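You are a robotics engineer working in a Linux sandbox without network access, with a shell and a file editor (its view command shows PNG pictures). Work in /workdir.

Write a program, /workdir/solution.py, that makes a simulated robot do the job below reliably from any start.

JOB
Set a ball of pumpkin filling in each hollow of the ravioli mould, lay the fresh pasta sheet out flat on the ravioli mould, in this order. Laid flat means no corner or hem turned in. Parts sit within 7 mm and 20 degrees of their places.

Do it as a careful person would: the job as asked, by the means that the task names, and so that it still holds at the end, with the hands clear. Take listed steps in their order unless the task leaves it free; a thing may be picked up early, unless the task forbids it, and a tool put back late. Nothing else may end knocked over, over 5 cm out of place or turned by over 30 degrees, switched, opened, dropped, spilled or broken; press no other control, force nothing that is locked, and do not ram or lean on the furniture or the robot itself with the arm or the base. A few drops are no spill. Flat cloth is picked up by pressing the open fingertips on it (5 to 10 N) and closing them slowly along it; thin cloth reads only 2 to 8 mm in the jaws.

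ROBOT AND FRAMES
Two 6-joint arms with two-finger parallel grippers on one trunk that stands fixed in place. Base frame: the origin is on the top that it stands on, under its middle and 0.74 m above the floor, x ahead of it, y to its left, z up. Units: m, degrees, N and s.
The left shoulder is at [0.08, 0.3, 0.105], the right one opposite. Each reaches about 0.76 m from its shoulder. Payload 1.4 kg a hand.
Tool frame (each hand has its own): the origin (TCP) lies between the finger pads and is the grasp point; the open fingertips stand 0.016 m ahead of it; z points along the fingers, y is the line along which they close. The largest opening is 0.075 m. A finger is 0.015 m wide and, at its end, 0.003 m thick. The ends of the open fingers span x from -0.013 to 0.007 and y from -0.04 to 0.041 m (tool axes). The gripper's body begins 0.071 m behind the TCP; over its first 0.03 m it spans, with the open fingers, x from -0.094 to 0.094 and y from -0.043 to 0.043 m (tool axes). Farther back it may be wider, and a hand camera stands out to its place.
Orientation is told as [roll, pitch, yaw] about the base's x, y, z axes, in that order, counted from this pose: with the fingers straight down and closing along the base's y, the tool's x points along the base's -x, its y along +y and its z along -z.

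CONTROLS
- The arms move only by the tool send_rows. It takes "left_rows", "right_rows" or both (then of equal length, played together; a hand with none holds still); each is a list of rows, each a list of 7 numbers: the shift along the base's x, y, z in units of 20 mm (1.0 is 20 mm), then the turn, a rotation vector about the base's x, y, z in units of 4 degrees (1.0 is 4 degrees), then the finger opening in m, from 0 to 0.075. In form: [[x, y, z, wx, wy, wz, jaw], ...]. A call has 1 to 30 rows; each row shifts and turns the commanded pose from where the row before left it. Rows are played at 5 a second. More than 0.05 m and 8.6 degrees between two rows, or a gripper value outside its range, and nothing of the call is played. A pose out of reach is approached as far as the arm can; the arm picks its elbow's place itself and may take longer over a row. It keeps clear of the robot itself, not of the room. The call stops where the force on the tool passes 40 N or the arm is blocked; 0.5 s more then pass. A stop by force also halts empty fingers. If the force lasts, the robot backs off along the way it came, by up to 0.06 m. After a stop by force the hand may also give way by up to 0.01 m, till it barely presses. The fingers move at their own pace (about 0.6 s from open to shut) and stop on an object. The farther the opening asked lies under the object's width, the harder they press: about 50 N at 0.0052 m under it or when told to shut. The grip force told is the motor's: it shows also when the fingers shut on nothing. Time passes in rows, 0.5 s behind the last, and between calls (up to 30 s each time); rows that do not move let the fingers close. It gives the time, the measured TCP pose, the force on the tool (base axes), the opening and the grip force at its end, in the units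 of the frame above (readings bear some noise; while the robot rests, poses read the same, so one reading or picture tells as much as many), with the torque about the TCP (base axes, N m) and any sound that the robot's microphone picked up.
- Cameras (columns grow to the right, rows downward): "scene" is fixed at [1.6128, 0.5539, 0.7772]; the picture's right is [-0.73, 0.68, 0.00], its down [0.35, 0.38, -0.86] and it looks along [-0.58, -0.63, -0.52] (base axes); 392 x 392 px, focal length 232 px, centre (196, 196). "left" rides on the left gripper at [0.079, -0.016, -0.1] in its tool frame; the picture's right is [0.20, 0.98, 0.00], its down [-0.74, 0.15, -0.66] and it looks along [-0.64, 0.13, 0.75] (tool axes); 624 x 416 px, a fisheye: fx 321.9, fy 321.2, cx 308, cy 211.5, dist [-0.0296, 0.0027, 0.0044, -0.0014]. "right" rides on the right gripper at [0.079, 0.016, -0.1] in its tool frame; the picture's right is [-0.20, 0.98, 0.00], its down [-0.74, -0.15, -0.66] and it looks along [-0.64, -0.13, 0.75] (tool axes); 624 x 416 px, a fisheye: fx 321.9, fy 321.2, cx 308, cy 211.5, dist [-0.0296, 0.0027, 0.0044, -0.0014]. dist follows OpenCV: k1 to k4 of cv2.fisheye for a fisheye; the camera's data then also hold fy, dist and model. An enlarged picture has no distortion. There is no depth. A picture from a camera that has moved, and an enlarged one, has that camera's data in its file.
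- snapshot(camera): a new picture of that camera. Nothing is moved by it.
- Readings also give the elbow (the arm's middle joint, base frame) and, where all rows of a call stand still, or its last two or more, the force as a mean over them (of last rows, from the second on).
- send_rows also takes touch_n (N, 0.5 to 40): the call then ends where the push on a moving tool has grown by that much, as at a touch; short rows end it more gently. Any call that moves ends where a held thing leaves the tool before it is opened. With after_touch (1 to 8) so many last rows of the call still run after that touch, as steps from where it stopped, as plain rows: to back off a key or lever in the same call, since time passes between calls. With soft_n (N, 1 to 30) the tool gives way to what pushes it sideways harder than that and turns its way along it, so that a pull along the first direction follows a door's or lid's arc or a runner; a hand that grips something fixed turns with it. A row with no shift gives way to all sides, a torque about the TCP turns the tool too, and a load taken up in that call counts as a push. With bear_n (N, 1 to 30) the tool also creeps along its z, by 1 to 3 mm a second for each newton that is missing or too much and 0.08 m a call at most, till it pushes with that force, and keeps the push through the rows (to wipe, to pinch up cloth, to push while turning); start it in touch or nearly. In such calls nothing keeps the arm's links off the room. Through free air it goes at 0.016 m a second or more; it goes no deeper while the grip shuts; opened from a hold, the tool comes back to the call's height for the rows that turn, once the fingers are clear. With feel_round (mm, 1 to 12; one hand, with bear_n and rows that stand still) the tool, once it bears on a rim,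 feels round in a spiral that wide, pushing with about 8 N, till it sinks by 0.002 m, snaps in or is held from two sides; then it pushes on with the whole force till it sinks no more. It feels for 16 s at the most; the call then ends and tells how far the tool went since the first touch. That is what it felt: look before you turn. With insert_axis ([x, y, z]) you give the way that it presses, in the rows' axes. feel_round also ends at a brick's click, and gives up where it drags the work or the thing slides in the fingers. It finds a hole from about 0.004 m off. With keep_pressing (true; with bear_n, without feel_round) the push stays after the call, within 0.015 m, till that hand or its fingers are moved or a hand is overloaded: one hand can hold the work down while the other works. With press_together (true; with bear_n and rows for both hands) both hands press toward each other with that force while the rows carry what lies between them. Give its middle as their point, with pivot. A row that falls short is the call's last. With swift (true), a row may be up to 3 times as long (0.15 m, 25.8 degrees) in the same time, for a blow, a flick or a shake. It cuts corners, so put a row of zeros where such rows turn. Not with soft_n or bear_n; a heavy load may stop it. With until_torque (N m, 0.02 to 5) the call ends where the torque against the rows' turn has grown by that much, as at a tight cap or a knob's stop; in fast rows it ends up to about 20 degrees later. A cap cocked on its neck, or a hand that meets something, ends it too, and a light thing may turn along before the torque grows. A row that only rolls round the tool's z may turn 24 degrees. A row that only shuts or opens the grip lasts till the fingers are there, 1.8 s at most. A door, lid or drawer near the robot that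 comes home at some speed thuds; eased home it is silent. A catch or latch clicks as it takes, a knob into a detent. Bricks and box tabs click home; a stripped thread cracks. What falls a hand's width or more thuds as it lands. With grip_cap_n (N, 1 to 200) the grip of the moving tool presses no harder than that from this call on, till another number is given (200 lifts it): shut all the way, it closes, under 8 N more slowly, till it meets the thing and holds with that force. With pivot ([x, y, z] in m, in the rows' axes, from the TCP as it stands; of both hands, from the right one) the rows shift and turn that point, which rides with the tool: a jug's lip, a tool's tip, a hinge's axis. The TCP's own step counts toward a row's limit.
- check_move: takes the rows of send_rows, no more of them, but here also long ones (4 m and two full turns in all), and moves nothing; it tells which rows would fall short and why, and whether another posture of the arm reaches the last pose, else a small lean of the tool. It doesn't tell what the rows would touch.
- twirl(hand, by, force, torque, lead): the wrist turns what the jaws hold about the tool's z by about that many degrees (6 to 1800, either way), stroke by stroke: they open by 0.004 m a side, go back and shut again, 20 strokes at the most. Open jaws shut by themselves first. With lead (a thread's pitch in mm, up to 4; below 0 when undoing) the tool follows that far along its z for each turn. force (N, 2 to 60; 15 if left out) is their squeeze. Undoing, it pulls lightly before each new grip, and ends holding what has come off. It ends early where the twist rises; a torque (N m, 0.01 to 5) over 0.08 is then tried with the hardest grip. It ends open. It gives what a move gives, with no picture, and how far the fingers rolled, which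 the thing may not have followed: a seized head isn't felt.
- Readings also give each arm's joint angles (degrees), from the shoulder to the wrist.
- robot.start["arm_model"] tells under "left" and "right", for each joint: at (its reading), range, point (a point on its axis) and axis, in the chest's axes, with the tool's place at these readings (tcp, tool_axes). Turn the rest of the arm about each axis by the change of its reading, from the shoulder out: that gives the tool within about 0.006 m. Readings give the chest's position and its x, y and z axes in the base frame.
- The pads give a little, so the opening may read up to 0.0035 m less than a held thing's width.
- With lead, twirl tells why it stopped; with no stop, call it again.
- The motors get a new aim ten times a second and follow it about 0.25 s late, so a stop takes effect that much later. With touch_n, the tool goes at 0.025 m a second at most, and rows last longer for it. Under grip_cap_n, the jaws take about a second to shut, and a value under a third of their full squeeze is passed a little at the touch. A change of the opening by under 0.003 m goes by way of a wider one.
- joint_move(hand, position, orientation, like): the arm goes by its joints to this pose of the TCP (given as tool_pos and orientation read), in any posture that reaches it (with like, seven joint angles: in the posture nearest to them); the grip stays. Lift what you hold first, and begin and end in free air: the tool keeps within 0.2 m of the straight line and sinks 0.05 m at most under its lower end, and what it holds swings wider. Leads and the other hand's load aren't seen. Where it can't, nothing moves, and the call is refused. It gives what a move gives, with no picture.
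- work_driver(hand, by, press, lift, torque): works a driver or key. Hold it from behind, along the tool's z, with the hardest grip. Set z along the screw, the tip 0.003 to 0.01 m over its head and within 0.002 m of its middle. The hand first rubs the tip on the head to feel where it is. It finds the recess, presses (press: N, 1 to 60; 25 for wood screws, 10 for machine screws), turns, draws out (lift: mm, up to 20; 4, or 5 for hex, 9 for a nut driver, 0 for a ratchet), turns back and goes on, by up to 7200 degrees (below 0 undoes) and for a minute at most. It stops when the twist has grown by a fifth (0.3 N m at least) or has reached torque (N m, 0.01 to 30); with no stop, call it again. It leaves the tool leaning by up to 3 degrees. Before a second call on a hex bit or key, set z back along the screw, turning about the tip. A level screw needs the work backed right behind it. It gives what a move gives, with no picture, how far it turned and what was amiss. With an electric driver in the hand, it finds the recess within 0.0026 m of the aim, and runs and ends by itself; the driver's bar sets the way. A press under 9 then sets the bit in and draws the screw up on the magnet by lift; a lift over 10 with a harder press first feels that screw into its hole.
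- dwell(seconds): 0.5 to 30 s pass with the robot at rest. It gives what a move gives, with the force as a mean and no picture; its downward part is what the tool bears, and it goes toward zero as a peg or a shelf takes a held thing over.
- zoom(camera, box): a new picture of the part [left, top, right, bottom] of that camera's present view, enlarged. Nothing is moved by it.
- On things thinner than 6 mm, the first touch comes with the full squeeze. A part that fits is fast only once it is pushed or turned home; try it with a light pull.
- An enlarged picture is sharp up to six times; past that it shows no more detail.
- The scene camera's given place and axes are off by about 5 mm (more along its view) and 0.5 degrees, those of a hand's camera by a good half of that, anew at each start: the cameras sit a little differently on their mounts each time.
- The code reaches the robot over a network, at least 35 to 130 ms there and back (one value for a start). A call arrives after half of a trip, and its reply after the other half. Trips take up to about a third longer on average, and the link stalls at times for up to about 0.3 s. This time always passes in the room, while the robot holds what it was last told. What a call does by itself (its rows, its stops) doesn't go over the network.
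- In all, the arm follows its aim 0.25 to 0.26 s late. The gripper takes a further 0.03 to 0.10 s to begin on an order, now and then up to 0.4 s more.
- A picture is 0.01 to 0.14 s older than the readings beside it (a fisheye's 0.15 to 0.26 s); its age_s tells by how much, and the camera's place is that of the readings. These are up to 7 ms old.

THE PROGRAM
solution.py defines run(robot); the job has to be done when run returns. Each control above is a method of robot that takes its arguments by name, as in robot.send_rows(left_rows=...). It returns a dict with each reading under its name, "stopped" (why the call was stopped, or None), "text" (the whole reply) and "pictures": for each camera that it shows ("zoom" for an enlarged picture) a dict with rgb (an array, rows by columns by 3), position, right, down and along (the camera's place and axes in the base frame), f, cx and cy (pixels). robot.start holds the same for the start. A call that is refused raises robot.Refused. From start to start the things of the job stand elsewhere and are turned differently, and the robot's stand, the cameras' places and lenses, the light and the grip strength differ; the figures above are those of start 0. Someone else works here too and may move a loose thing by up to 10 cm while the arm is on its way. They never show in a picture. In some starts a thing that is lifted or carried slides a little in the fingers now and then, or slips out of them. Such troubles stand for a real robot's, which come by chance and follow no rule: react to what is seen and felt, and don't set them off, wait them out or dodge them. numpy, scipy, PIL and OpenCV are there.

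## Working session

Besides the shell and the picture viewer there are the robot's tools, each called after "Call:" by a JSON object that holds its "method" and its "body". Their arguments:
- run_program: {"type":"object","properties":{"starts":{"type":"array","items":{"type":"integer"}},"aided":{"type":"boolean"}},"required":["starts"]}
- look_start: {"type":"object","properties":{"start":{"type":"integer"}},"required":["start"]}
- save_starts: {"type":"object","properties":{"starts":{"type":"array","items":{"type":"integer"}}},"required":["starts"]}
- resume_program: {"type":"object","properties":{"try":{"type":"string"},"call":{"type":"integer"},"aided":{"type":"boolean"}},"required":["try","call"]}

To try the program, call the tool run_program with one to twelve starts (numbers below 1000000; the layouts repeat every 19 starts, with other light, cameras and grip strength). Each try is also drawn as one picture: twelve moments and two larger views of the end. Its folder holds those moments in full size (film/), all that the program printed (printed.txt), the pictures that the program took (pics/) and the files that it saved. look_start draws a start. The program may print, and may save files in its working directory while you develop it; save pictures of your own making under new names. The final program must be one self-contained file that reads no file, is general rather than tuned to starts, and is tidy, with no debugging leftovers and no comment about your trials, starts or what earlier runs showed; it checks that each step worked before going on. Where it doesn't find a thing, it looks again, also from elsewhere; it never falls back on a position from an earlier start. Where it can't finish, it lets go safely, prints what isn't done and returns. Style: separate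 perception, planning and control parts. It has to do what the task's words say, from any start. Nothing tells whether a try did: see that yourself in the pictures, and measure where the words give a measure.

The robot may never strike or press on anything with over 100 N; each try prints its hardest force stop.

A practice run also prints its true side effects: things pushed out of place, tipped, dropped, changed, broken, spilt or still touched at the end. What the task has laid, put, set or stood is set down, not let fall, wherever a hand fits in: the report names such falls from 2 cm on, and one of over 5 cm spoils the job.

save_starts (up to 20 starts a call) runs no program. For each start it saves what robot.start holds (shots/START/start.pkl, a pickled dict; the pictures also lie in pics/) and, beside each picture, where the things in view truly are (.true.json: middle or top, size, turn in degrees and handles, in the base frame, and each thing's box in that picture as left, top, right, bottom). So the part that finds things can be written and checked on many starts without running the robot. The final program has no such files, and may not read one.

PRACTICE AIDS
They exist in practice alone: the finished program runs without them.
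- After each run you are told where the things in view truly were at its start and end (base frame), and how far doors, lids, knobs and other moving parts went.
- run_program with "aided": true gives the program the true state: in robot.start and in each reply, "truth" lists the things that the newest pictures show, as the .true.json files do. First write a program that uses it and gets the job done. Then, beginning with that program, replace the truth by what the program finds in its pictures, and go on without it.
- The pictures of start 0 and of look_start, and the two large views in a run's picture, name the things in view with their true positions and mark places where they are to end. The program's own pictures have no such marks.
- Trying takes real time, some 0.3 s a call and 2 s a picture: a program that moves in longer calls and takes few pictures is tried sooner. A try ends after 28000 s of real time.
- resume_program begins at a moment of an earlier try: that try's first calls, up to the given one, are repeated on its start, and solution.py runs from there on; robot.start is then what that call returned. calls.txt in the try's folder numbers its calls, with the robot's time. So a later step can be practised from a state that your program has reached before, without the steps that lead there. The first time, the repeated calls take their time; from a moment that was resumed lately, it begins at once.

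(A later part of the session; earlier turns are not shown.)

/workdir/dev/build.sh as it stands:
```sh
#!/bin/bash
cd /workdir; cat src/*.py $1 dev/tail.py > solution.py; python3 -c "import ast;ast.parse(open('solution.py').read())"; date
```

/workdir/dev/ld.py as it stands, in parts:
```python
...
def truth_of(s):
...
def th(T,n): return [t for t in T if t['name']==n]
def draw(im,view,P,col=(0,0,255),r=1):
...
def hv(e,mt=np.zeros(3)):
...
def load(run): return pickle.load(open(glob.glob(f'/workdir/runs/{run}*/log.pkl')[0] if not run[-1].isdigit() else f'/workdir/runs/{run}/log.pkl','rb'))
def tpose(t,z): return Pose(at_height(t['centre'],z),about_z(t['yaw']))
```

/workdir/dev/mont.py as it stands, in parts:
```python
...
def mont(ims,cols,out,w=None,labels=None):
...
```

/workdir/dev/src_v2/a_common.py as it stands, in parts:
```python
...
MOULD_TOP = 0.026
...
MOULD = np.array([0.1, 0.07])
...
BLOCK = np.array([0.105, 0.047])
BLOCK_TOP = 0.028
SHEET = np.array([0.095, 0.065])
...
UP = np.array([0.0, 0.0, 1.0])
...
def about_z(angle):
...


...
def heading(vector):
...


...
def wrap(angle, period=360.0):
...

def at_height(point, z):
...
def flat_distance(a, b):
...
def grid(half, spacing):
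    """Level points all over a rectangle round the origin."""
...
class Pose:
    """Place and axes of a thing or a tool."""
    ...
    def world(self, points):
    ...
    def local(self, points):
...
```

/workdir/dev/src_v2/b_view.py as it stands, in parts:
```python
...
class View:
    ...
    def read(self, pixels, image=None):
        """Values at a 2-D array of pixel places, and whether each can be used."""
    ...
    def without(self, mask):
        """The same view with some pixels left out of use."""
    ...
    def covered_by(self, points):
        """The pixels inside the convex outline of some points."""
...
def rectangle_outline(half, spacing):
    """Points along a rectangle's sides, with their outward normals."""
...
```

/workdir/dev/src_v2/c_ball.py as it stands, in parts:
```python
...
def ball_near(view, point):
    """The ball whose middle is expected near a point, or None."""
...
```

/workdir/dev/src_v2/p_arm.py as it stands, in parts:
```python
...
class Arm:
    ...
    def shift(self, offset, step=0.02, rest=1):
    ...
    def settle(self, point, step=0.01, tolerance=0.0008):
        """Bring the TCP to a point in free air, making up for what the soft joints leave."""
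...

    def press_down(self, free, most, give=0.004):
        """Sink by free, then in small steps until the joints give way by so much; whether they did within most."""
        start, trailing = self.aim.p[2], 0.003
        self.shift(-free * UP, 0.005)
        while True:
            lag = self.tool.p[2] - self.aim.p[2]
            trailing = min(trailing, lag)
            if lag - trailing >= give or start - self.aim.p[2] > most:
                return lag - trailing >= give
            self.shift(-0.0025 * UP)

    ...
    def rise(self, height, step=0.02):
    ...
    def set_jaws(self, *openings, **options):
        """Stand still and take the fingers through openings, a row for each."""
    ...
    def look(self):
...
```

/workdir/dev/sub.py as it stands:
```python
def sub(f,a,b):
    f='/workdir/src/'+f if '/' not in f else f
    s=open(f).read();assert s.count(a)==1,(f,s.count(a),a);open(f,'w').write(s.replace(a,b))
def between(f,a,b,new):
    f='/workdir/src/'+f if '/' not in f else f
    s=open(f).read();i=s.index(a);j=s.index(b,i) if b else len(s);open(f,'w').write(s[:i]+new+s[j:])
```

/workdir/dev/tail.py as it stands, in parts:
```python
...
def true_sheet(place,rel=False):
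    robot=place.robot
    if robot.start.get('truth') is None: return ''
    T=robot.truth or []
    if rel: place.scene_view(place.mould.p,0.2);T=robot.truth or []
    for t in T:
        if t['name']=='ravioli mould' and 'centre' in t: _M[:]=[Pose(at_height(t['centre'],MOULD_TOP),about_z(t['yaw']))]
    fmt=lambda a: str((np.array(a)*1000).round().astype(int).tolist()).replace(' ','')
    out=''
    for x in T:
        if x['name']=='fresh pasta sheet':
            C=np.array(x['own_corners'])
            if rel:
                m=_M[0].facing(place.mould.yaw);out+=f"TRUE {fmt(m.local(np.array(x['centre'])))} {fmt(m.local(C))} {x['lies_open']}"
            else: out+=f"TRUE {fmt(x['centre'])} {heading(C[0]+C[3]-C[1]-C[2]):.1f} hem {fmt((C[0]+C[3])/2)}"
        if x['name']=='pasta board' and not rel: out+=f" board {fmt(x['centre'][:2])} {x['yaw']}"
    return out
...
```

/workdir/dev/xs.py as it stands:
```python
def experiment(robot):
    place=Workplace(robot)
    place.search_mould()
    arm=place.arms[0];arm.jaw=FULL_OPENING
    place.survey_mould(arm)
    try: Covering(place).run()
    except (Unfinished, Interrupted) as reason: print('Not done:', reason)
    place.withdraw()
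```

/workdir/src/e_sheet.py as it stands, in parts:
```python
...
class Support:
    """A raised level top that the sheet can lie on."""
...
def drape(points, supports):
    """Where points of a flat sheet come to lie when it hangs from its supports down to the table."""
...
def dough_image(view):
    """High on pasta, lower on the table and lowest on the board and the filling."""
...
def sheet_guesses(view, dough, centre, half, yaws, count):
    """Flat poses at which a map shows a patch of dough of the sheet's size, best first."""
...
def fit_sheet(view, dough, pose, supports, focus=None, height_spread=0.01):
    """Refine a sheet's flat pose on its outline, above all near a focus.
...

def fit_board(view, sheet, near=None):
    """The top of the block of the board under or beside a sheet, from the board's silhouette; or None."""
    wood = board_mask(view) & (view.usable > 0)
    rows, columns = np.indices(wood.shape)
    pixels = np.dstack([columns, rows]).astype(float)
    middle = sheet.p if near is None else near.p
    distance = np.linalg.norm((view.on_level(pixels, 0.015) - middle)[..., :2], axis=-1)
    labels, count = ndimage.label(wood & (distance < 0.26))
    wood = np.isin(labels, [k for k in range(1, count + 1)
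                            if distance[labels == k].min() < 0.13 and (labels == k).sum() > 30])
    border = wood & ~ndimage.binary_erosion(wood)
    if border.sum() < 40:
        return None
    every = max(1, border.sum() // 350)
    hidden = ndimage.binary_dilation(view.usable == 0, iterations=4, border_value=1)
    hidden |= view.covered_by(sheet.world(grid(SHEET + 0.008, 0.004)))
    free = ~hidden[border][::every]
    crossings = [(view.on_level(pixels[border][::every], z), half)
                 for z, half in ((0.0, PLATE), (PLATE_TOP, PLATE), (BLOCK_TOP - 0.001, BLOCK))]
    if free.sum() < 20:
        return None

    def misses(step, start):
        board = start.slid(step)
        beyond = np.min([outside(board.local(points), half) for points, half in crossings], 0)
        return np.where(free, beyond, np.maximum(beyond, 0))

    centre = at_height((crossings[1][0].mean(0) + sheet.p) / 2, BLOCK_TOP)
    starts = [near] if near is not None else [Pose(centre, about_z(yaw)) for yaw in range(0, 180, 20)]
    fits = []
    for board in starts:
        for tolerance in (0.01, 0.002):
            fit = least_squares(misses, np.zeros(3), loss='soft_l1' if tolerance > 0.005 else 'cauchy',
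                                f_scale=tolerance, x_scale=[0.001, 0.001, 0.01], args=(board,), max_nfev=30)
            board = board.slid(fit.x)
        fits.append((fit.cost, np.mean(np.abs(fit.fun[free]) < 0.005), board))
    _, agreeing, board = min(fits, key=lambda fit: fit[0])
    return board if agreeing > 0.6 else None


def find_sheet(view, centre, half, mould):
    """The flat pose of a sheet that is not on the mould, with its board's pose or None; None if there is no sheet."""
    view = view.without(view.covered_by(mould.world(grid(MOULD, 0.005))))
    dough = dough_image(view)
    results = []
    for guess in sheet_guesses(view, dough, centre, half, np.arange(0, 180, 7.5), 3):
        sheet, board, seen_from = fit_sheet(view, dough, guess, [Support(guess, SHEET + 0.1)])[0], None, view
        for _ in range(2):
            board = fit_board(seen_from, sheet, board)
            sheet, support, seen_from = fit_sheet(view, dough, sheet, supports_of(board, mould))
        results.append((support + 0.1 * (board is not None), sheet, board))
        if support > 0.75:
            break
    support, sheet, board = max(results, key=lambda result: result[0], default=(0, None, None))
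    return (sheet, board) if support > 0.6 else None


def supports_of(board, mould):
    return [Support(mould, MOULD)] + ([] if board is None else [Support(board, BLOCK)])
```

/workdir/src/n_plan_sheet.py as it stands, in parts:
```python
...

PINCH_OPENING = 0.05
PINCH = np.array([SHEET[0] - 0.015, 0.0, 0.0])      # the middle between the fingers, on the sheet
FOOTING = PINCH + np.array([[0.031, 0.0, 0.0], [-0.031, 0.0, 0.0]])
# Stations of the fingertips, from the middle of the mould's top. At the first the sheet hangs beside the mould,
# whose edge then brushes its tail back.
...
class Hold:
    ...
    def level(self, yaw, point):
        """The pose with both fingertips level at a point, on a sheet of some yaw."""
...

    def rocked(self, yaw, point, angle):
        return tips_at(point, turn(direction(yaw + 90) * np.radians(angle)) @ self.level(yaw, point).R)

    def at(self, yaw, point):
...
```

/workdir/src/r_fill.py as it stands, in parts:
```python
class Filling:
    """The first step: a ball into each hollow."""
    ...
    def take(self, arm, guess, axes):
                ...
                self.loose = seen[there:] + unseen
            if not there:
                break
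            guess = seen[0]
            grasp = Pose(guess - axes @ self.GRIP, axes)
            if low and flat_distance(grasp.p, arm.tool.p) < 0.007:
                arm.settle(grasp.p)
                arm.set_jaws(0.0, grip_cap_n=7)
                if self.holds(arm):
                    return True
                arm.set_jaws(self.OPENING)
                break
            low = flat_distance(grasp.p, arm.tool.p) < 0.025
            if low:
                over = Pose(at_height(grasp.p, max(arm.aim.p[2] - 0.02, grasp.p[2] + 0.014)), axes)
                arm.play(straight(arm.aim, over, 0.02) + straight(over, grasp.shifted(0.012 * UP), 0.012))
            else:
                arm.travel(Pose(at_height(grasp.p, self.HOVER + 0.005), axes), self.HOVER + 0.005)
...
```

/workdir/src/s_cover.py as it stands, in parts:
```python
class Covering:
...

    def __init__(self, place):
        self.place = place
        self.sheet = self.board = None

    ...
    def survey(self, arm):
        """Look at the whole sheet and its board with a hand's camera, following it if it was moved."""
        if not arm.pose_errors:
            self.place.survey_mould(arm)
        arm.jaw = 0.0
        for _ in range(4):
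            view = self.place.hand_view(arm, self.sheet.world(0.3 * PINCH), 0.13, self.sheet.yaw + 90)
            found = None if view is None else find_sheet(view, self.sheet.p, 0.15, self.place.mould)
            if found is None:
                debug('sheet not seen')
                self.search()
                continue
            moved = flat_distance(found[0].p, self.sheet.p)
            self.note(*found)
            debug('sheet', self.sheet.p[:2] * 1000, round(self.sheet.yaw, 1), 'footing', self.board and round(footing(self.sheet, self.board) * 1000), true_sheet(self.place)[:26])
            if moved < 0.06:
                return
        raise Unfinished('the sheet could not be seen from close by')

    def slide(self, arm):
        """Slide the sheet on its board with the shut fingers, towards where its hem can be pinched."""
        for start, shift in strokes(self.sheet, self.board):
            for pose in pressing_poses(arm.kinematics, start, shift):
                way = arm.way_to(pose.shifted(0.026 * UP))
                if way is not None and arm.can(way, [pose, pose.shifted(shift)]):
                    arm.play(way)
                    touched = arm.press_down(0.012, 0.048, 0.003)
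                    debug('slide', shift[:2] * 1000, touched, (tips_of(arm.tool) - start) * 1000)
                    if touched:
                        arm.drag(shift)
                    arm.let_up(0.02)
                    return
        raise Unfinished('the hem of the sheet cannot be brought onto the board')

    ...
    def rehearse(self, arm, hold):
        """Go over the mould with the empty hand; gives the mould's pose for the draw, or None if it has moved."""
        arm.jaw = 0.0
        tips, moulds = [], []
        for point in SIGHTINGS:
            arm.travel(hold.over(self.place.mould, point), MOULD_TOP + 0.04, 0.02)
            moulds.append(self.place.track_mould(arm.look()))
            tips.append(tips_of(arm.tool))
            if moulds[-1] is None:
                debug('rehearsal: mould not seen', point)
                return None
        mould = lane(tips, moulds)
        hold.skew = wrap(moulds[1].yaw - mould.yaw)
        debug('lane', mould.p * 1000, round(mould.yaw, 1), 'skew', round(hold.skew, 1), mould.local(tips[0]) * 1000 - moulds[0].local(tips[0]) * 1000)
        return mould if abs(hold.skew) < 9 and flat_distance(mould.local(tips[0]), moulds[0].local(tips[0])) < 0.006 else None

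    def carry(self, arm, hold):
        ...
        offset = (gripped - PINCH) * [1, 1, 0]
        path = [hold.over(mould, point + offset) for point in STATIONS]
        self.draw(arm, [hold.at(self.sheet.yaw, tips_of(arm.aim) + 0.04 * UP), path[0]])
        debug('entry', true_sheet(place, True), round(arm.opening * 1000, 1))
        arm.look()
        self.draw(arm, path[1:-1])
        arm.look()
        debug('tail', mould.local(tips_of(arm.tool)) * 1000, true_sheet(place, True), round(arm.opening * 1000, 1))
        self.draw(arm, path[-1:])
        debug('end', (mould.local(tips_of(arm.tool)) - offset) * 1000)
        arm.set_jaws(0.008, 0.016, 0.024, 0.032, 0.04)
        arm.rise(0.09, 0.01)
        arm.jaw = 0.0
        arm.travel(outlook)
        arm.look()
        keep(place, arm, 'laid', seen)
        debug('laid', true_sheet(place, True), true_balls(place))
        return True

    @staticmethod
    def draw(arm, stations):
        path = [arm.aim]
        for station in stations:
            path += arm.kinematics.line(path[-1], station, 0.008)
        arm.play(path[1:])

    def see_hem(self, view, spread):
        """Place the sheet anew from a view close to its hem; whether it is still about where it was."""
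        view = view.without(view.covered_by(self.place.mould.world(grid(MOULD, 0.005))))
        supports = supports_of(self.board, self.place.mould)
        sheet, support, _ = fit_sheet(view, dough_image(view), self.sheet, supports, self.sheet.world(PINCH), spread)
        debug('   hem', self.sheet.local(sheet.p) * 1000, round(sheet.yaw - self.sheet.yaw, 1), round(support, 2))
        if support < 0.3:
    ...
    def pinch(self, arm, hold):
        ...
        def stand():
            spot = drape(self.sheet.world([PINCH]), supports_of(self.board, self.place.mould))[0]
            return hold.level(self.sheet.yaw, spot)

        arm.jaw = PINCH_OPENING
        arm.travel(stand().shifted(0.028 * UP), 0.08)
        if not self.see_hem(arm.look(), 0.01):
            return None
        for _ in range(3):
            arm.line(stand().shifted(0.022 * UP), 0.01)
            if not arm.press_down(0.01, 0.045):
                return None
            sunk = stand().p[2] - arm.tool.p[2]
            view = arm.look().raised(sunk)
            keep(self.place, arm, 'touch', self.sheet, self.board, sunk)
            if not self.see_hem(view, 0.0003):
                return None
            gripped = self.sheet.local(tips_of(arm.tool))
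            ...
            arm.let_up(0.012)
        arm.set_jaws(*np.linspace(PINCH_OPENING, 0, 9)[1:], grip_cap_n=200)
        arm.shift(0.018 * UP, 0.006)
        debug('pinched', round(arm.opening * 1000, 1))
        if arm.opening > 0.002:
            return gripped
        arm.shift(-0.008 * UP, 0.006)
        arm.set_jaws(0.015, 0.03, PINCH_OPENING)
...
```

```bash
cd /workdir; cat > dev/t6.py <<'E'
exec(open('/workdir/dev/ld.py').read())
# sheet surveys against truth: t6.py [-a] runs ; shows the bad ones
ims=[];labs=[];ALL='-a' in sys.argv;n=0
for run in [a for a in sys.argv[1:] if a[0]!='-']:
    L=load(run);m=None
    for i,e in enumerate(L):
        T=e['truth'] or []
        for t in th(T,'ravioli mould'):
            if 'centre' in t: m=tpose(t,MOULD_TOP)
        s=th(T,'fresh pasta sheet');b=th(T,'pasta board')
        if e['cam']=='scene' or not s or m is None or 'true' not in e or abs(e['true'][0][2]-0.13)>0.007 or flat_distance(e['p'],s[0]['centre'])>0.17 or e['w']>0.002 or flat_distance(m.p,s[0]['centre'])<0.2 or flat_distance(e['p'],m.p)<0.12: continue
        C=np.array(s[0]['own_corners']);ty=heading(C[0]+C[3]-C[1]-C[2])
        v=hv(e);t0=time.time();f=find_sheet(v,np.array(s[0]['centre']),0.15,m);dt=time.time()-t0;n+=1
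        im=e['pic']['rgb'].copy();bad=True;msg='none'
        if f:
            d=(f[0].p-s[0]['centre'])[:2]*1000;dy=wrap(f[0].yaw-ty,180)
            draw(im,v,drape(f[0].world(rectangle_outline(SHEET,0.008)[0]),supports_of(f[1],m)))
            msg=f'sheet {d} {dy:.1f}'
            bad=np.hypot(*d)>17 or abs(dy)>8 or f[1] is None
            if f[1] and b:
                draw(im,v,f[1].world(rectangle_outline(BLOCK,0.008)[0]),(0,255,0))
                db=(f[1].p-b[0]['centre'])[:2]*1000;dby=wrap(f[1].yaw-b[0]['yaw'],180);msg+=f' board {db} {dby:.1f}'
                bad|=np.hypot(*(db-d))>12 or abs(dby-dy)>7
        if bad or ALL: print(run,i,msg,round(dt,1));ims.append(im);labs.append(f'{run} {i}')
print(n,'views')
if ims: mont(ims[:12],3,'pics/m.png',320,labs)
E
python3 dev/t6.py 021_start0 021_start1 021_start3 021_start5 021_start6 020_start9 018_start12
```

```text
021_start1 42 sheet [-12.6 -12.4] 1.1 board [-9.3 -9.8] 0.2 1.0
021_start1 43 sheet [-11.4 -12.9] 0.4 board [-10.8 -16.7] 0.5 0.9
021_start1 47 sheet [-10.4 -13.8] 0.9 board [ -9.7 -17.2] 0.8 1.0
021_start5 43 sheet [ -4.1 -39.8] 85.5 board [-5.4 -3.1] -2.6 2.3
021_start5 58 sheet [25.  -9.2] -3.8 1.1
020_start9 10 sheet [ 4.4 -0.9] 0.6 board [ -5.7 -16.1] -1.0 1.0
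36 views
```

View /workdir/pics/m.png

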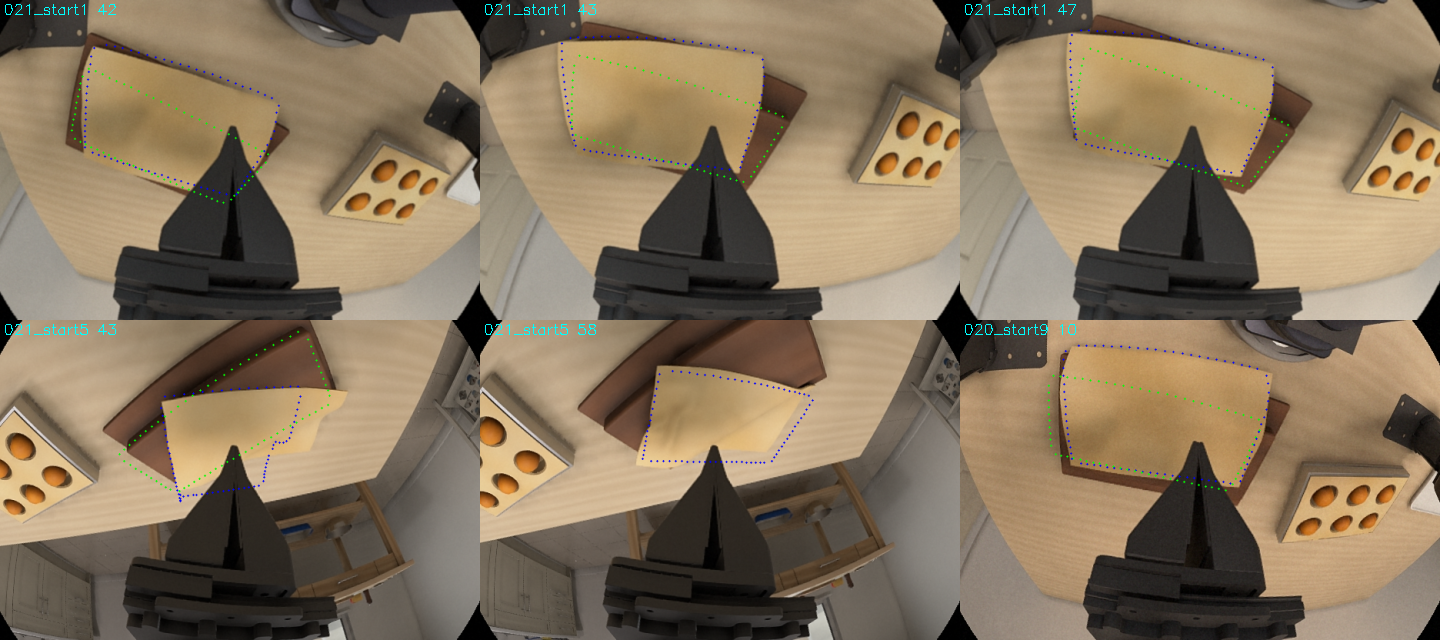

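```bash
cd /workdir; python3 - <<'E'
exec(open('/workdir/dev/ld.py').read())
def cand(view,dough,guess,mould,board=None):
    sheet,seen_from=fit_sheet(view, dough, guess, [Support(guess, SHEET + 0.1)] if board is None else supports_of(board,mould))[0], view
    for _ in range(2):
        board = fit_board(seen_from, sheet, board)
        sheet, support, seen_from = fit_sheet(view, dough, sheet, supports_of(board, mould))
    return sheet.p[:2]*1000,round(wrap(sheet.yaw,180)),round(support,2),board and (board.p[:2]*1000,round(wrap(board.yaw,180))),round((seen_from.camera.p-view.camera.p)[2]*1000)
for run,idx in (('021_start5',(41,42,43,44,58)),('021_start6',(61,))):
  L=load(run);m=tpose(th(truth_of(int(run[9:])),'ravioli mould')[0],MOULD_TOP)
  for i in idx:
    e=L[i];T=e['truth'];s=th(T,'fresh pasta sheet')[0];b=th(T,'pasta board')[0];C=np.array(s['own_corners']);ty=heading(C[0]+C[3]-C[1]-C[2])
    v=hv(e);v=v.without(v.covered_by(m.world(grid(MOULD,0.005))));d=dough_image(v)
    print(run,i,'true',np.array(s['centre'][:2])*1000,round(wrap(ty,180)),b['centre'][:2],b['yaw'])
    for g in sheet_guesses(v,d,np.array(s['centre']),0.15,np.arange(0,180,7.5),3): print('  guess',g.p[:2]*1000,round(g.yaw),'->',*cand(v,d,g,m))
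    print('  prior',*cand(v,d,Pose(at_height(s['centre'],0.02)+[0.01,-0.01,0],about_z(ty-10)),m,Pose(at_height(b['centre'],BLOCK_TOP),about_z(b['yaw']-4))))
E
```

```text
021_start5 41 true [618. 300.] 33 [0.596, 0.302] 75.0
  guess [618. 285.] 23 -> [617.5 299.6] 28 0.78 (array([598.5, 305.2]), 72) -4
  guess [628. 310.] 38 -> [617.5 299.6] 28 0.78 (array([598.4, 305.4]), 72) -4
  guess [618. 250.] 112 -> [602.6 260.7] -62 0.49 (array([591.7, 294.9]), 72) -11
  prior [617.5 299.6] 28 0.78 (array([598.4, 305.3]), 72) -4
021_start5 42 true [618. 300.] 33 [0.596, 0.302] 75.0
  guess [613. 295.] 30 -> [619.1 303.7] 28 0.8 (array([599.2, 310.4]), 72) -2
  guess [608. 250.] 112 -> [607.5 261.9] -62 0.54 (array([598.1, 303. ]), 72) 1
  guess [628. 315.] 38 -> [619.1 303.7] 28 0.8 (array([599.2, 310.4]), 72) -2
  prior [619.1 303.7] 28 0.8 (array([599.2, 310.4]), 72) -2
021_start5 43 true [634. 300.] 43 [0.596, 0.302] 75.0
  guess [634. 285.] 38 -> [647.3 293. ] 39 0.66 None 0
  guess [634. 250.] 112 -> [629.8 260.3] -52 0.57 (array([590.4, 298.8]), 72) -1
  guess [634. 315.] 53 -> [647.3 293. ] 39 0.66 None 0
  prior [636.2 299.8] 38 0.82 (array([599.7, 304.6]), 72) 4
021_start5 44 true [647. 286.] 35 [0.596, 0.302] 75.0
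  guess [647. 296.] 38 -> [664.5 299.3] 29 0.57 None -2
  guess [617. 266.] 38 -> [646.8 278.9] 29 0.81 (array([594.1, 300. ]), 76) -5
  guess [642. 231.] 105 -> [627.5 229.3] -61 0.45 (array([596.3, 300.1]), 71) -24
  prior [646.8 278.9] 29 0.81 (array([592.1, 298.5]), 77) -5
021_start5 58 true [638. 279.] 25 [0.596, 0.302] 75.0
  guess [633. 284.] 30 -> [663.  269.8] 22 0.82 None 18
  guess [633. 244.] 105 -> [619.8 250.2] -68 0.57 (array([588.1, 292.8]), 72) -23
  guess [653. 269.] 15 -> [645.9 278.7] 22 0.88 (array([601., 303.]), 72) 6
  prior [645.9 278.7] 22 0.88 (array([601., 303.]), 72) 6
021_start6 61 true [647. 326.] 32 [0.615, 0.334] 76.0
  guess [652. 311.] 30 -> [652.3 326.3] 28 0.6 (array([616.9, 328.8]), 73) -3
  guess [647. 276.] 112 -> [638.9 283.7] -65 0.41 (array([604. , 319.7]), 73) 1
  guess [657. 336.] 38 -> [651.6 326.1] 28 0.58 (array([628.5, 336.3]), 73) -3
  prior [652.3 326.3] 28 0.6 (array([617. , 328.8]), 73) -3
```

```bash
cd /workdir; python3 - <<'E'
exec(open('dev/sub.py').read())
sub('e_sheet.py','''def fit_board(view, sheet, near=None):
    """The top of the block of the board under or beside a sheet, from the board's silhouette; or None."""''','''def fit_board(view, sheet, near=None, anywhere=False):
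    """The top of the block of the board under or beside a sheet, or None, and the share of its silhouette that fits."""''')
sub('e_sheet.py',"""    middle = sheet.p if near is None else near.p
""","""    middle = sheet.p if anywhere else near.p
""")
sub('e_sheet.py',"""    if border.sum() < 40:
        return None
""","""    if border.sum() < 40:
        return None, 0.0
""")
sub('e_sheet.py',"""    if free.sum() < 20:
        return None
""","""    if free.sum() < 20:
        return None, 0.0
""")
sub('e_sheet.py',"""    starts = [near] if near is not None else [Pose(centre, about_z(yaw)) for yaw in range(0, 180, 20)]
""","""    starts = [near] * (near is not None) + [Pose(centre, about_z(yaw)) for yaw in range(0, 180, 20)] * anywhere
""")
sub('e_sheet.py',"""    return board if agreeing > 0.6 else None
""","""    return board, agreeing
""")
between('e_sheet.py',"def find_sheet(","def supports_of",'''def find_sheet(view, centre, half, mould, last_board=None):
    """The flat pose of a sheet that is not on the mould, with its board's pose or None; None if there is no sheet."""
    view = view.without(view.covered_by(mould.world(grid(MOULD, 0.005))))
    dough = dough_image(view)
    results = []
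    for guess in sheet_guesses(view, dough, centre, half, np.arange(0, 180, 7.5), 3):
        sheet, board, seen_from = fit_sheet(view, dough, guess, [Support(guess, SHEET + 0.1)])[0], last_board, view
        for least in (0.35, 0.6):
            board, agreeing = fit_board(seen_from, sheet, board, least < 0.5 or board is None)
            board = board if agreeing > least else None
            sheet, support, seen_from = fit_sheet(view, dough, sheet, supports_of(board, mould))
        results.append((support + 0.15 * agreeing, sheet, board))
        if support > 0.75 and board is not None:
            break
    support, sheet, board = max(results, key=lambda result: result[0], default=(0, None, None))
    return (sheet, board) if support > 0.62 else None


''')
sub('s_cover.py',"find_sheet(view, self.sheet.p, 0.15, self.place.mould)","find_sheet(view, self.sheet.p, 0.15, self.place.mould, self.board)")
E
python3 dev/t6.py 021_start0 021_start1 021_start3 021_start5 021_start6 020_start9 018_start12
```

```text
021_start1 42 sheet [-12.6 -12.4] 1.1 board [-9.3 -9.8] 0.2 1.4
021_start1 43 sheet [-11.4 -12.9] 0.4 board [-10.8 -16.7] 0.5 1.3
021_start1 47 sheet [-10.4 -13.8] 0.9 board [ -9.7 -17.2] 0.8 1.1
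021_start5 44 sheet [-0.1 -7.1] -6.0 board [-3.9 -3.5] 2.0 1.2
36 views
```

```bash
cd /workdir; cat > dev/laid.py <<'E'
exec(open('/workdir/dev/ld.py').read())
ims=[];labs=[]
for r in sys.argv[1:]:
    for i,e in enumerate(load(r)):
        x=e.get('extra')
        if x and x[0]=='laid': ims.append(e['pic']['rgb'][0:260,120:500].copy());labs.append(f'{r} {i}')
mont(ims,2 if len(ims)<5 else 4,'pics/m.png',420 if len(ims)<5 else 270,labs)
E
python3 dev/laid.py 020_start9 021_start0 021_start1 021_start3
```

```text
(no output)
```

View /workdir/pics/m.png

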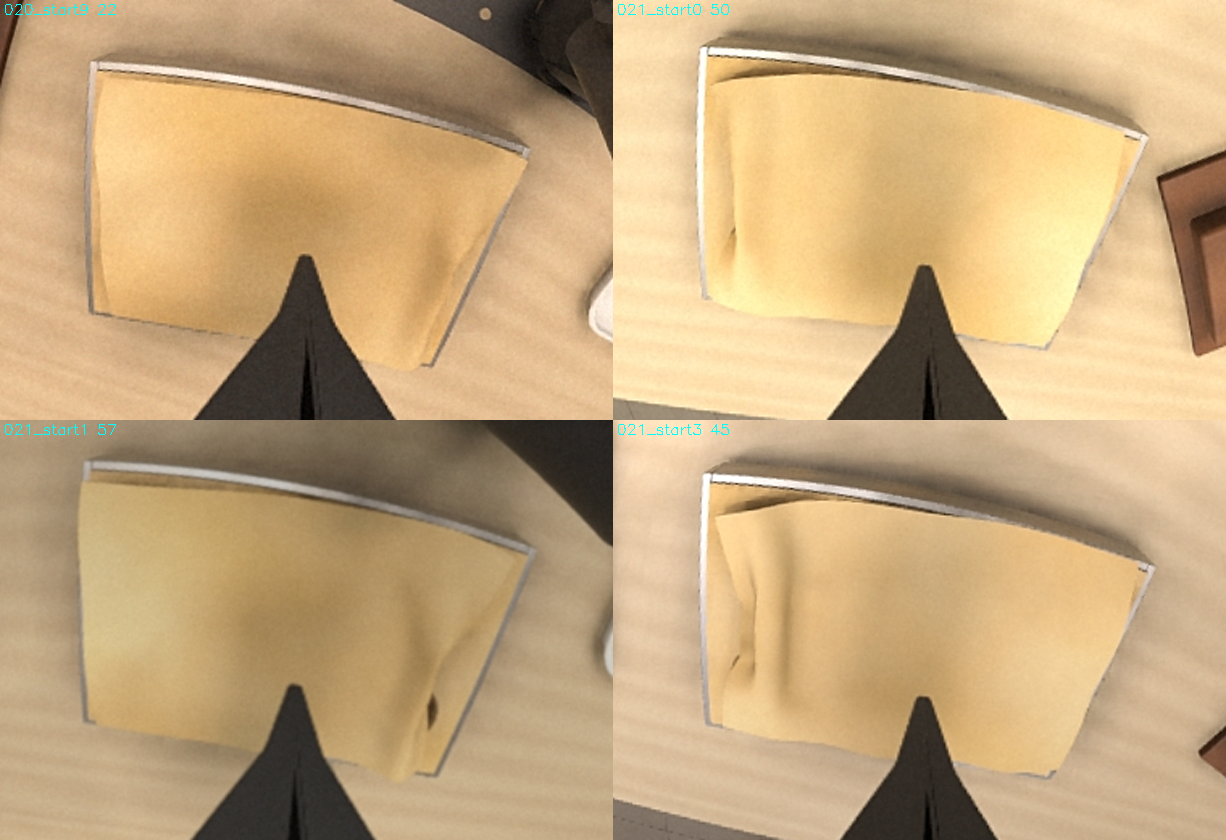

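```bash
cd /workdir; python3 - <<'E'
exec(open('dev/sub.py').read())
between('n_plan_sheet.py',"PINCH_OPENING = 0.05","# Stations",'''PINCH_OPENING = 0.034
PINCH = np.array([SHEET[0] - 0.025, 0.0, 0.0])      # the middle between the fingers, on the sheet
FOOTING = PINCH + np.array([[0.023, 0.0, 0.0], [-0.023, 0.0, 0.0]])
''')
sub('n_plan_sheet.py',"""    def rocked(self, yaw, point, angle):
""","""    def rocked(self, yaw, point, angle):
        \"\"\"The level pose turned about the fold; above zero, the finger nearer to the hem is the lower one.\"\"\"
""")
sub('p_arm.py',"def press_down(self, free, most, give=0.004):","def press_down(self, free, most, give=0.0065):")
sub('s_cover.py',"arm.press_down(0.012, 0.048, 0.003)","arm.press_down(0.012, 0.05)")
sub('s_cover.py',"return hold.level(self.sheet.yaw, spot)","return hold.rocked(self.sheet.yaw, spot, self.ROCKS[self.misses % len(self.ROCKS)])")
sub('s_cover.py',"""    def __init__(self, place):
        self.place = place
""","""    ROCKS = (1.0, 3.5, -1.5)      # tilts with which both fingertips may come to bear, tried in turn

    def __init__(self, place):
        self.place = place
        self.misses = 0
""")
sub('s_cover.py',"""        if arm.opening > 0.002:
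            return gripped
""","""        if arm.opening > (0.0024 if self.misses < 3 else 0.0012):
            return gripped
        self.misses += 1
""")
sub('s_cover.py',"if not arm.press_down(0.01, 0.045):","if not arm.press_down(0.01, 0.048):")
sub('s_cover.py',"moulds[0].local(tips[0])) < 0.006","moulds[0].local(tips[0])) < 0.012")
sub('s_cover.py',"""        self.draw(arm, path[-1:])
""","""        self.draw(arm, path[-1:])
        arm.settle(path[-1].p)
        arm.look()
""")
sub('s_cover.py',"""        arm.rise(0.09, 0.01)
""","""        arm.look()
        arm.rise(0.09, 0.01)
""")
sub('s_cover.py',"""        arm.shift(0.018 * UP, 0.006)
""","""        arm.shift(0.022 * UP, 0.006)
        arm.look()
""")
sub('s_cover.py',"arm.shift(-0.008 * UP, 0.006)","arm.shift(-0.01 * UP, 0.006)")
sub('dev/tail.py',"{x['lies_open']}\"","{x['lies_open']} top {x['top_z']}\"")
E
dev/build.sh dev/xs.py
```

```text
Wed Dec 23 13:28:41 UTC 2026
```

Call:
{"method": "resume_program", "body": {"try": "021_start3", "call": 189, "aided": true}}

```text
start 3: the program ran to its end; ended at 447 s after 176 calls; force stops 0; side effects: none; picture: runs/025_start3/film.png
truly, at the start (base frame, m): ravioli mould middle [0.387, 0.072, 0.013], turned 50.0 degrees; pumpkin filling ball middle [0.254, -0.11, 0.018], turned -117.0 degrees; fresh pasta sheet middle [0.597, 0.286, 0.024], its own corners [[0.575, 0.178, 0.001], [0.711, 0.307, 0.023], [0.617, 0.395, 0.029], [0.49, 0.266, 0.015]], 99% lying open; ravioli mould top [0.387, 0.072, 0.026], turned 50.0 degrees; pasta board middle [0.615, 0.325, 0.014], turned 30.0 degrees; white platter middle [0.18, -0.131, 0.006], turned 45.0 degrees
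truly, at the end (base frame, m): ravioli mould middle [0.387, 0.073, 0.013], turned 50.0 degrees; pumpkin filling ball middle [0.452, 0.1, 0.021], turned 103.0 degrees; pumpkin filling ball middle [0.412, 0.052, 0.021], turned 39.0 degrees; pumpkin filling ball middle [0.405, 0.14, 0.021], turned -77.0 degrees; pumpkin filling ball middle [0.372, 0.004, 0.021], turned -9.0 degrees; pumpkin filling ball middle [0.364, 0.093, 0.021], turned -132.0 degrees; pumpkin filling ball middle [0.324, 0.046, 0.021], turned 66.0 degrees; fresh pasta sheet middle [0.157, 0.523, 0.01], its own corners [[0.199, 0.583, 0.012], [0.222, 0.55, 0.001], [0.095, 0.522, 0.001], [0.154, 0.469, 0.01]], 35% lying open; ravioli mould top [0.387, 0.073, 0.026], turned 50.0 degrees; white platter middle [0.18, -0.131, 0.006], turned 45.0 degrees
Not done: the sheet was not found
```

```bash
cd /workdir; cat > dev/last.py <<'E'
exec(open('/workdir/dev/ld.py').read())
ims=[];labs=[]
for r in sys.argv[1:]:
    L=[(i,e) for i,e in enumerate(load(r)) if e['cam']!='scene']
    k=[j for j,(i,e) in enumerate(L) if e.get('extra') and e['extra'][0]=='touch'][-1]
    for i,e in L[k:k+7][:2]+L[k:k+7][3:]: ims.append(e['pic']['rgb'][0:280,110:510].copy());labs.append(f'{r} {i}')
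mont(ims,3,'pics/m.png',360 if len(ims)<7 else 280,labs)
E
cat runs/025_start3/dbg.txt; python3 dev/last.py 025_start3
```

```text
[7 218s] survey left [387.4  69.7  26. ] 49.6
[11 229s] sheet [641.8 339. ] -141.0 footing 26 TRUE [640,336,28] -140.5 h
[13 229s] hold left 1 -24 [0, 0, 0, 0, 0, 0]
[19 239s] lane [386.5  67.9  29.5] -130.1 skew -0.4 [-2.   0.  -1.2]
[22 242s] survey left [387.1  69.1  25.7] -130.4
[25 246s]    hem [1.6 2.1 0. ] -0.6 0.96
[33 253s]    hem [-1.3 -2.9  0. ] 2.8 0.99
[33 253s] touch -4.5 [69.4 -0.1 14. ] -3.1
[36 259s] pinched 2.3
[41 264s] sheet [640.2 333.8] -138.3 footing 25 TRUE [632,328,28] -140.3 h
[43 264s] hold left 1 -24 [0, 0, 0, 0, 0, 0]
[49 275s] lane [386.   66.9  29.8] -130.2 skew -0.5 [-2.4 -0.  -1.3]
[52 277s] survey left [387.2  69.1  26. ] -130.5
[55 282s]    hem [-0.8 -2.8  0. ] 2.9 0.96
[63 289s]    hem [-0.9 -2.9  0. ] 0.4 0.94
[63 289s] touch -5.5 [70.2  3.5 15. ] -1.1
[64 292s] ! ['stopped in row 7 (left hand): the held thing left the tool; the commanded pose is now the measured one'] [0.5855, 0.2881, 0.0499]
[64 292s] interrupted stopped in row 7 (left hand): the held thing left the tool; the commanded pose is now the measured one
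[68 295s] sheet [647.8 359.7] 164.0 footing -35 TRUE [569,365,57] -123.5 h
[77 309s] slide [ 22.4 -44.7] True [-1.1 -2.3  7.7]
[82 316s] sheet [583.9 388.8] -117.3 footing 6 TRUE [577,344,59] -51.0 he
[85 323s] sheet not seen
```

View /workdir/pics/m.png

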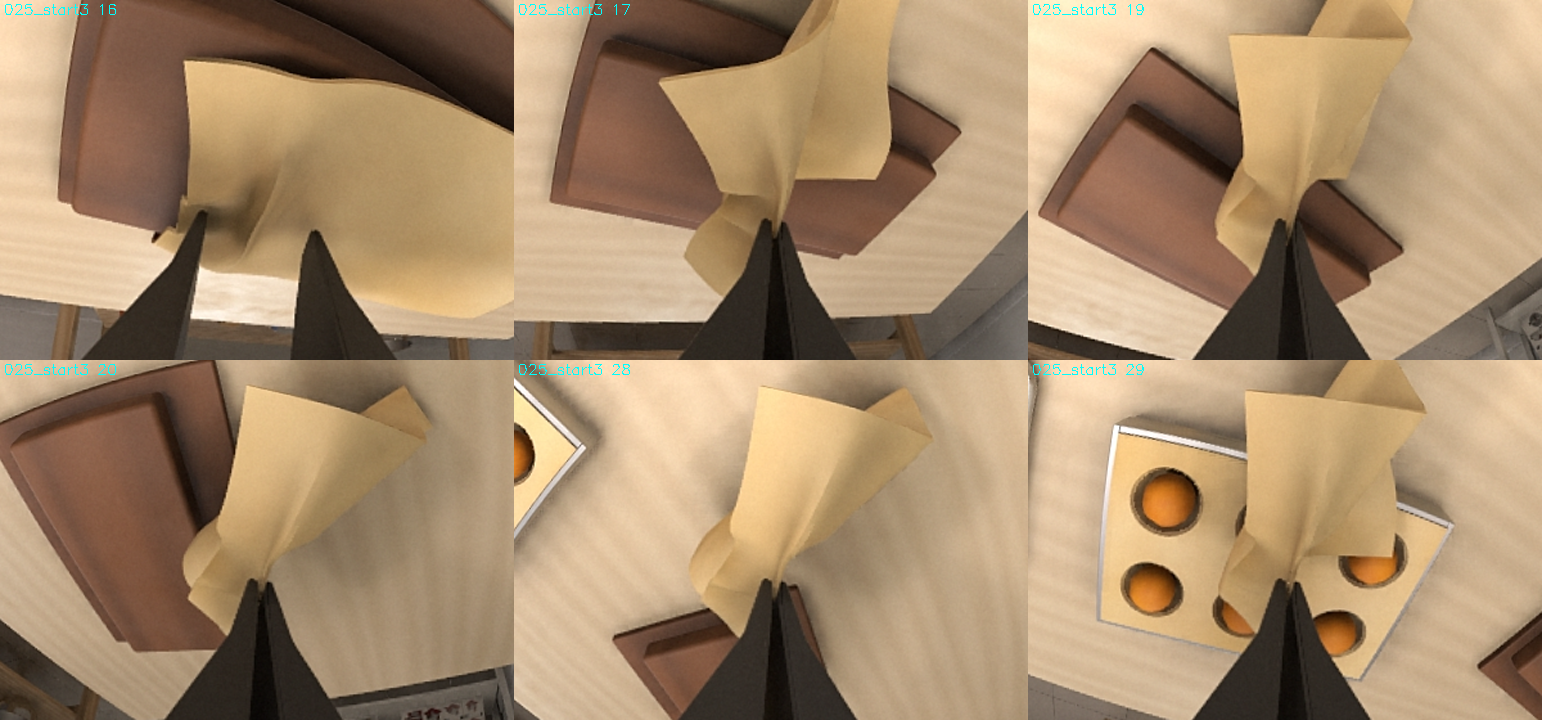

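```bash
cd /workdir; python3 - <<'E'
exec(open('dev/sub.py').read())
sub('s_cover.py',"""        if arm.opening > (0.0024 if self.misses < 3 else 0.0012):
""","""        if self.holds(arm):
""")
sub('s_cover.py',"""        arm.set_jaws(*np.linspace(PINCH_OPENING, 0, 9)[1:], grip_cap_n=200)
""","""        with contextlib.suppress(Interrupted):      # a fold that gives way feels like a loss
            arm.set_jaws(*np.linspace(PINCH_OPENING, 0, 9)[1:], grip_cap_n=200)
        arm.set_jaws(0.0)
""")
sub('s_cover.py',"""    @staticmethod
    def draw(""","""    @staticmethod
    def holds(arm):
        return arm.jaw == 0 and arm.opening > 0.0011

    @staticmethod
    def draw(""")
E
dev/build.sh dev/xs.py
```

```text
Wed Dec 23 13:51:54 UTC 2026
```

Call:
{"method": "resume_program", "body": {"try": "021_start3", "call": 189, "aided": true}}

```text
start 3: the program ran to its end; ended at 301 s after 70 calls; force stops 0; side effects: none; picture: runs/026_start3/film.png
truly, at the start (base frame, m): ravioli mould middle [0.387, 0.072, 0.013], turned 50.0 degrees; pumpkin filling ball middle [0.254, -0.11, 0.018], turned -117.0 degrees; fresh pasta sheet middle [0.597, 0.286, 0.024], its own corners [[0.575, 0.178, 0.001], [0.711, 0.307, 0.023], [0.617, 0.395, 0.029], [0.49, 0.266, 0.015]], 99% lying open; ravioli mould top [0.387, 0.072, 0.026], turned 50.0 degrees; pasta board middle [0.615, 0.325, 0.014], turned 30.0 degrees; white platter middle [0.18, -0.131, 0.006], turned 45.0 degrees
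truly, at the end (base frame, m): ravioli mould middle [0.387, 0.073, 0.013], turned 50.0 degrees; fresh pasta sheet middle [0.383, 0.074, 0.032], its own corners [[0.375, -0.04, 0.027], [0.491, 0.109, 0.028], [0.387, 0.183, 0.026], [0.283, 0.039, 0.027]], 99% lying open; ravioli mould top [0.387, 0.073, 0.026], turned 50.0 degrees; white platter middle [0.18, -0.131, 0.006], turned 45.0 degrees
```

```bash
cd /workdir; tail -8 runs/026_start3/dbg.txt; python3 dev/last.py 026_start3
```

```text
[32 253s]    hem [ 0.5 -2.5  0. ] -0.7 0.87
[42 262s]    hem [-1.3  1.   0. ] 3.0 0.96
[42 262s] touch 0.1 [70.3 -3.9  9.4] -2.8
[46 269s] pinched 1.9
[48 276s] entry TRUE [-151,0,65] [[-110,61,118],[-177,58,-25],[-155,-69,-18],[-116,-52,125]] 0.25 top 0.162 1.9
[53 283s] tail [31.4 -2.6 30.4] TRUE [-23,-4,12] [[67,57,12],[-116,56,-8],[-105,-72,-2],[61,-54,25]] 0.92 top 0.067 1.9
[58 288s] end [60.8  0.5 12.6]
[65 294s] laid TRUE [2,-4,6] [[94,63,1],[-94,57,2],[-84,-71,0],[93,-58,1]] 0.99 top 0.043 
```

View /workdir/pics/m.png

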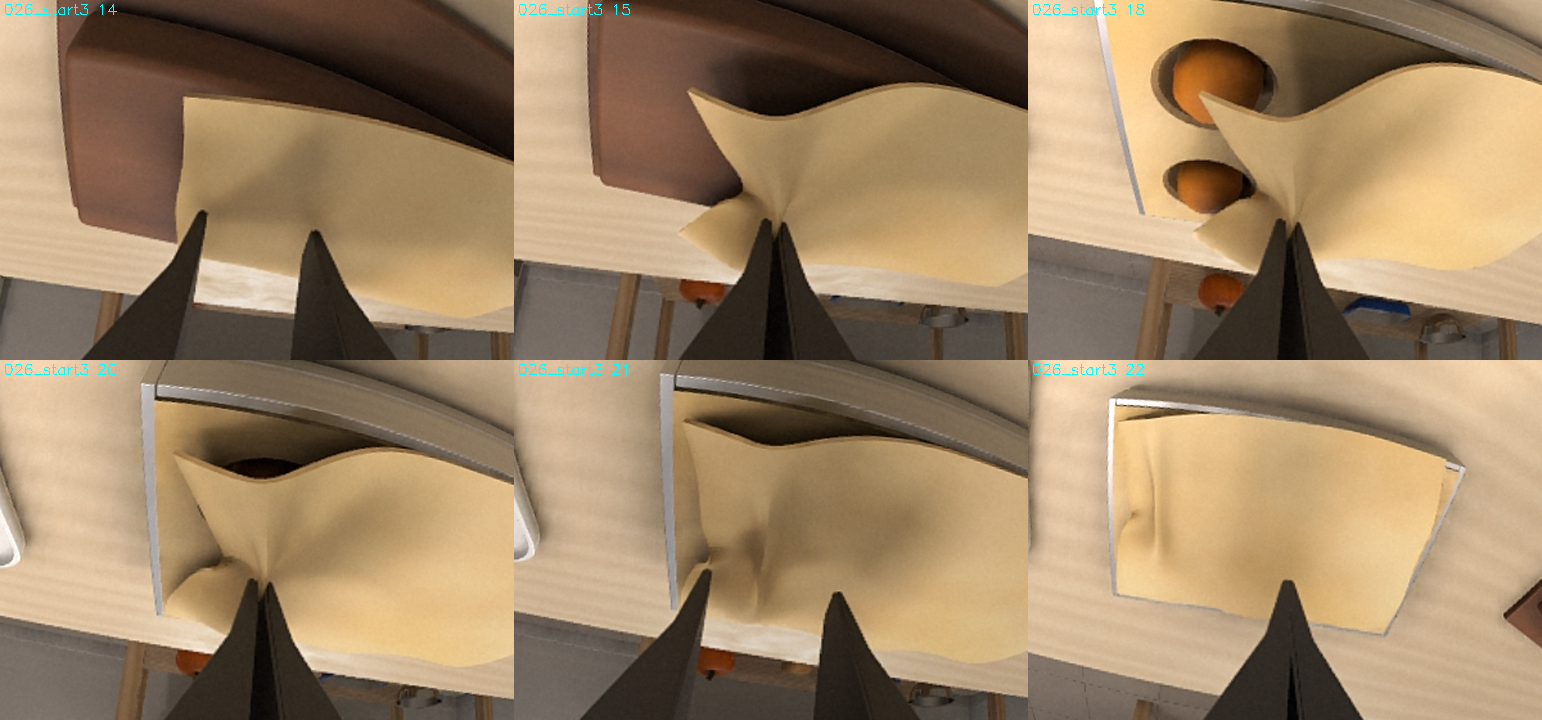

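```bash
cd /workdir; cat > dev/held.py <<'E'
exec(open('/workdir/dev/ld.py').read())
run=sys.argv[1];lo,hi=int(sys.argv[2]),int(sys.argv[3]);ims=[];labs=[]
for i,e in enumerate(load(run)):
    c=int(e['tag'].split()[0][1:])
    if e['cam']=='scene' or not lo<=c<=hi: continue
    v=hv(e);t=Pose(*e['true']);b=ball_near(v,t.world(Filling.GRIP));im=e['pic']['rgb'].copy()
    if b: draw(im,v,[b.p],r=2)
    T=[x for x in th(e['truth'] or [],'pumpkin filling ball') if np.linalg.norm(x['centre']-t.p)<0.04]
    print(i,e['tag'],round(e['w']*1000,1),t.p*1000,b and (t.local(b.p)*1000,round(b.whole,2)),[(t.local(np.array(x['centre']))*1000,x.get('tilt')) for x in T])
    ims.append(im[40:330,150:470]);labs.append(e['tag'])
mont(ims[:12],6,'pics/m.png',240,labs)
E
python3 dev/held.py 021_start6 146 171
```

```text
35 c150 158s 28.5 [462.4 125.2  66.5] (array([-0.2,  0.6, 14.1]), np.float64(0.6)) [(array([ 1.3, -3.3, 10.9]), 0)]
36 c155 162s 28.5 [460.  123.   40.1] (array([ 2.3, -0. , 11. ]), np.float64(0.48)) [(array([ 0.9, -2.9, 10.6]), 1)]
37 c158 165s 28.5 [463.9 122.1  41.6] (array([ 0.1,  0.6, 13.5]), np.float64(0.6)) [(array([ 0.6, -2.9, 10.2]), 1)]
38 c162 168s 28.5 [461.5 122.8  41.2] (array([ 6.9, -0.7,  5.9]), np.float64(0.4)) [(array([ 1.4, -2.9, 10.5]), 1)]
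39 c167 172s 28.5 [467.7 120.1  41.7] (array([ 0.4,  0.5, 13.2]), np.float64(0.6)) [(array([ 1.7, -1.5,  9.8]), 2)]
40 c170 175s 28.5 [461.5 120.7  41.4] (array([ 0.1,  0.5, 13.6]), np.float64(0.6)) [(array([ 1.1, -1.5, 10.9]), 1)]
```

View /workdir/pics/m.png

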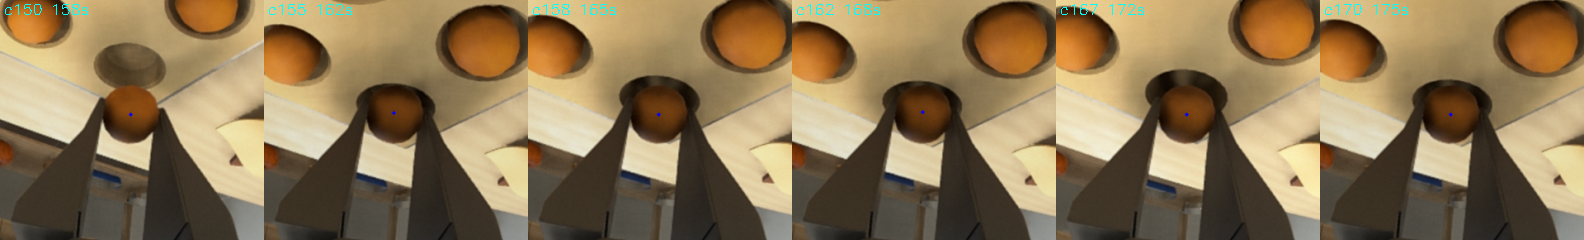

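```bash
cd /workdir; python3 - <<'E'
exec(open('/workdir/dev/ld.py').read())
R=[]
for run in ('021_start0','021_start1','021_start3','021_start5','021_start6','021_start2'):
    seq=[];n=0
    for i,e in enumerate(load(run)):
        if e['cam']=='scene': continue
        if 0.02<e['w']<0.035 and 'true' in e:
            v=hv(e);t=Pose(*e['true']);b=ball_near(v,t.world(Filling.GRIP));seq.append((t.local(b.p) if b else None,b.whole if b else 0,t.p[2]))
        elif seq:
            good=[s for s in seq if s[0] is not None]
            if good:
                ref=max(good,key=lambda s:s[1])[0]
                R+=[(s[1],np.linalg.norm(s[0]-ref)*1000 if s[0] is not None else -1,k==0,np.linalg.norm(s[0]-Filling.GRIP)*1000 if s[0] is not None else -1) for k,s in enumerate(seq)]
            seq=[]
R=np.array(R,float)
for lo,hi in ((0,0.01),(0.01,0.45),(0.45,0.5),(0.5,0.54),(0.54,0.58),(0.58,0.62),(0.62,1)):
    m=(R[:,0]>=lo)&(R[:,0]<hi)
    if m.any(): print(lo,hi,m.sum(),'first',int(R[m,2].sum()),'dev max',R[m,1].max().round(1),'mean',R[m,1].mean().round(1),'from GRIP max',R[m,3].max().round(1),'mean',R[m,3].mean().round(1))
E
```

```text
0 0.01 2 first 0 dev max -1.0 mean -1.0 from GRIP max -1.0 mean -1.0
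0.01 0.45 2 first 0 dev max 10.9 mean 9.4 from GRIP max 11.3 mean 10.1
0.45 0.5 2 first 0 dev max 5.3 mean 4.7 from GRIP max 4.8 mean 4.6
0.5 0.54 2 first 1 dev max 1.1 mean 0.8 from GRIP max 4.7 mean 3.9
0.54 0.58 28 first 8 dev max 1.3 mean 0.4 from GRIP max 4.6 mean 2.9
0.58 0.62 41 first 16 dev max 1.2 mean 0.4 from GRIP max 5.0 mean 2.4
0.62 1 24 first 10 dev max 0.8 mean 0.2 from GRIP max 5.1 mean 2.5
```

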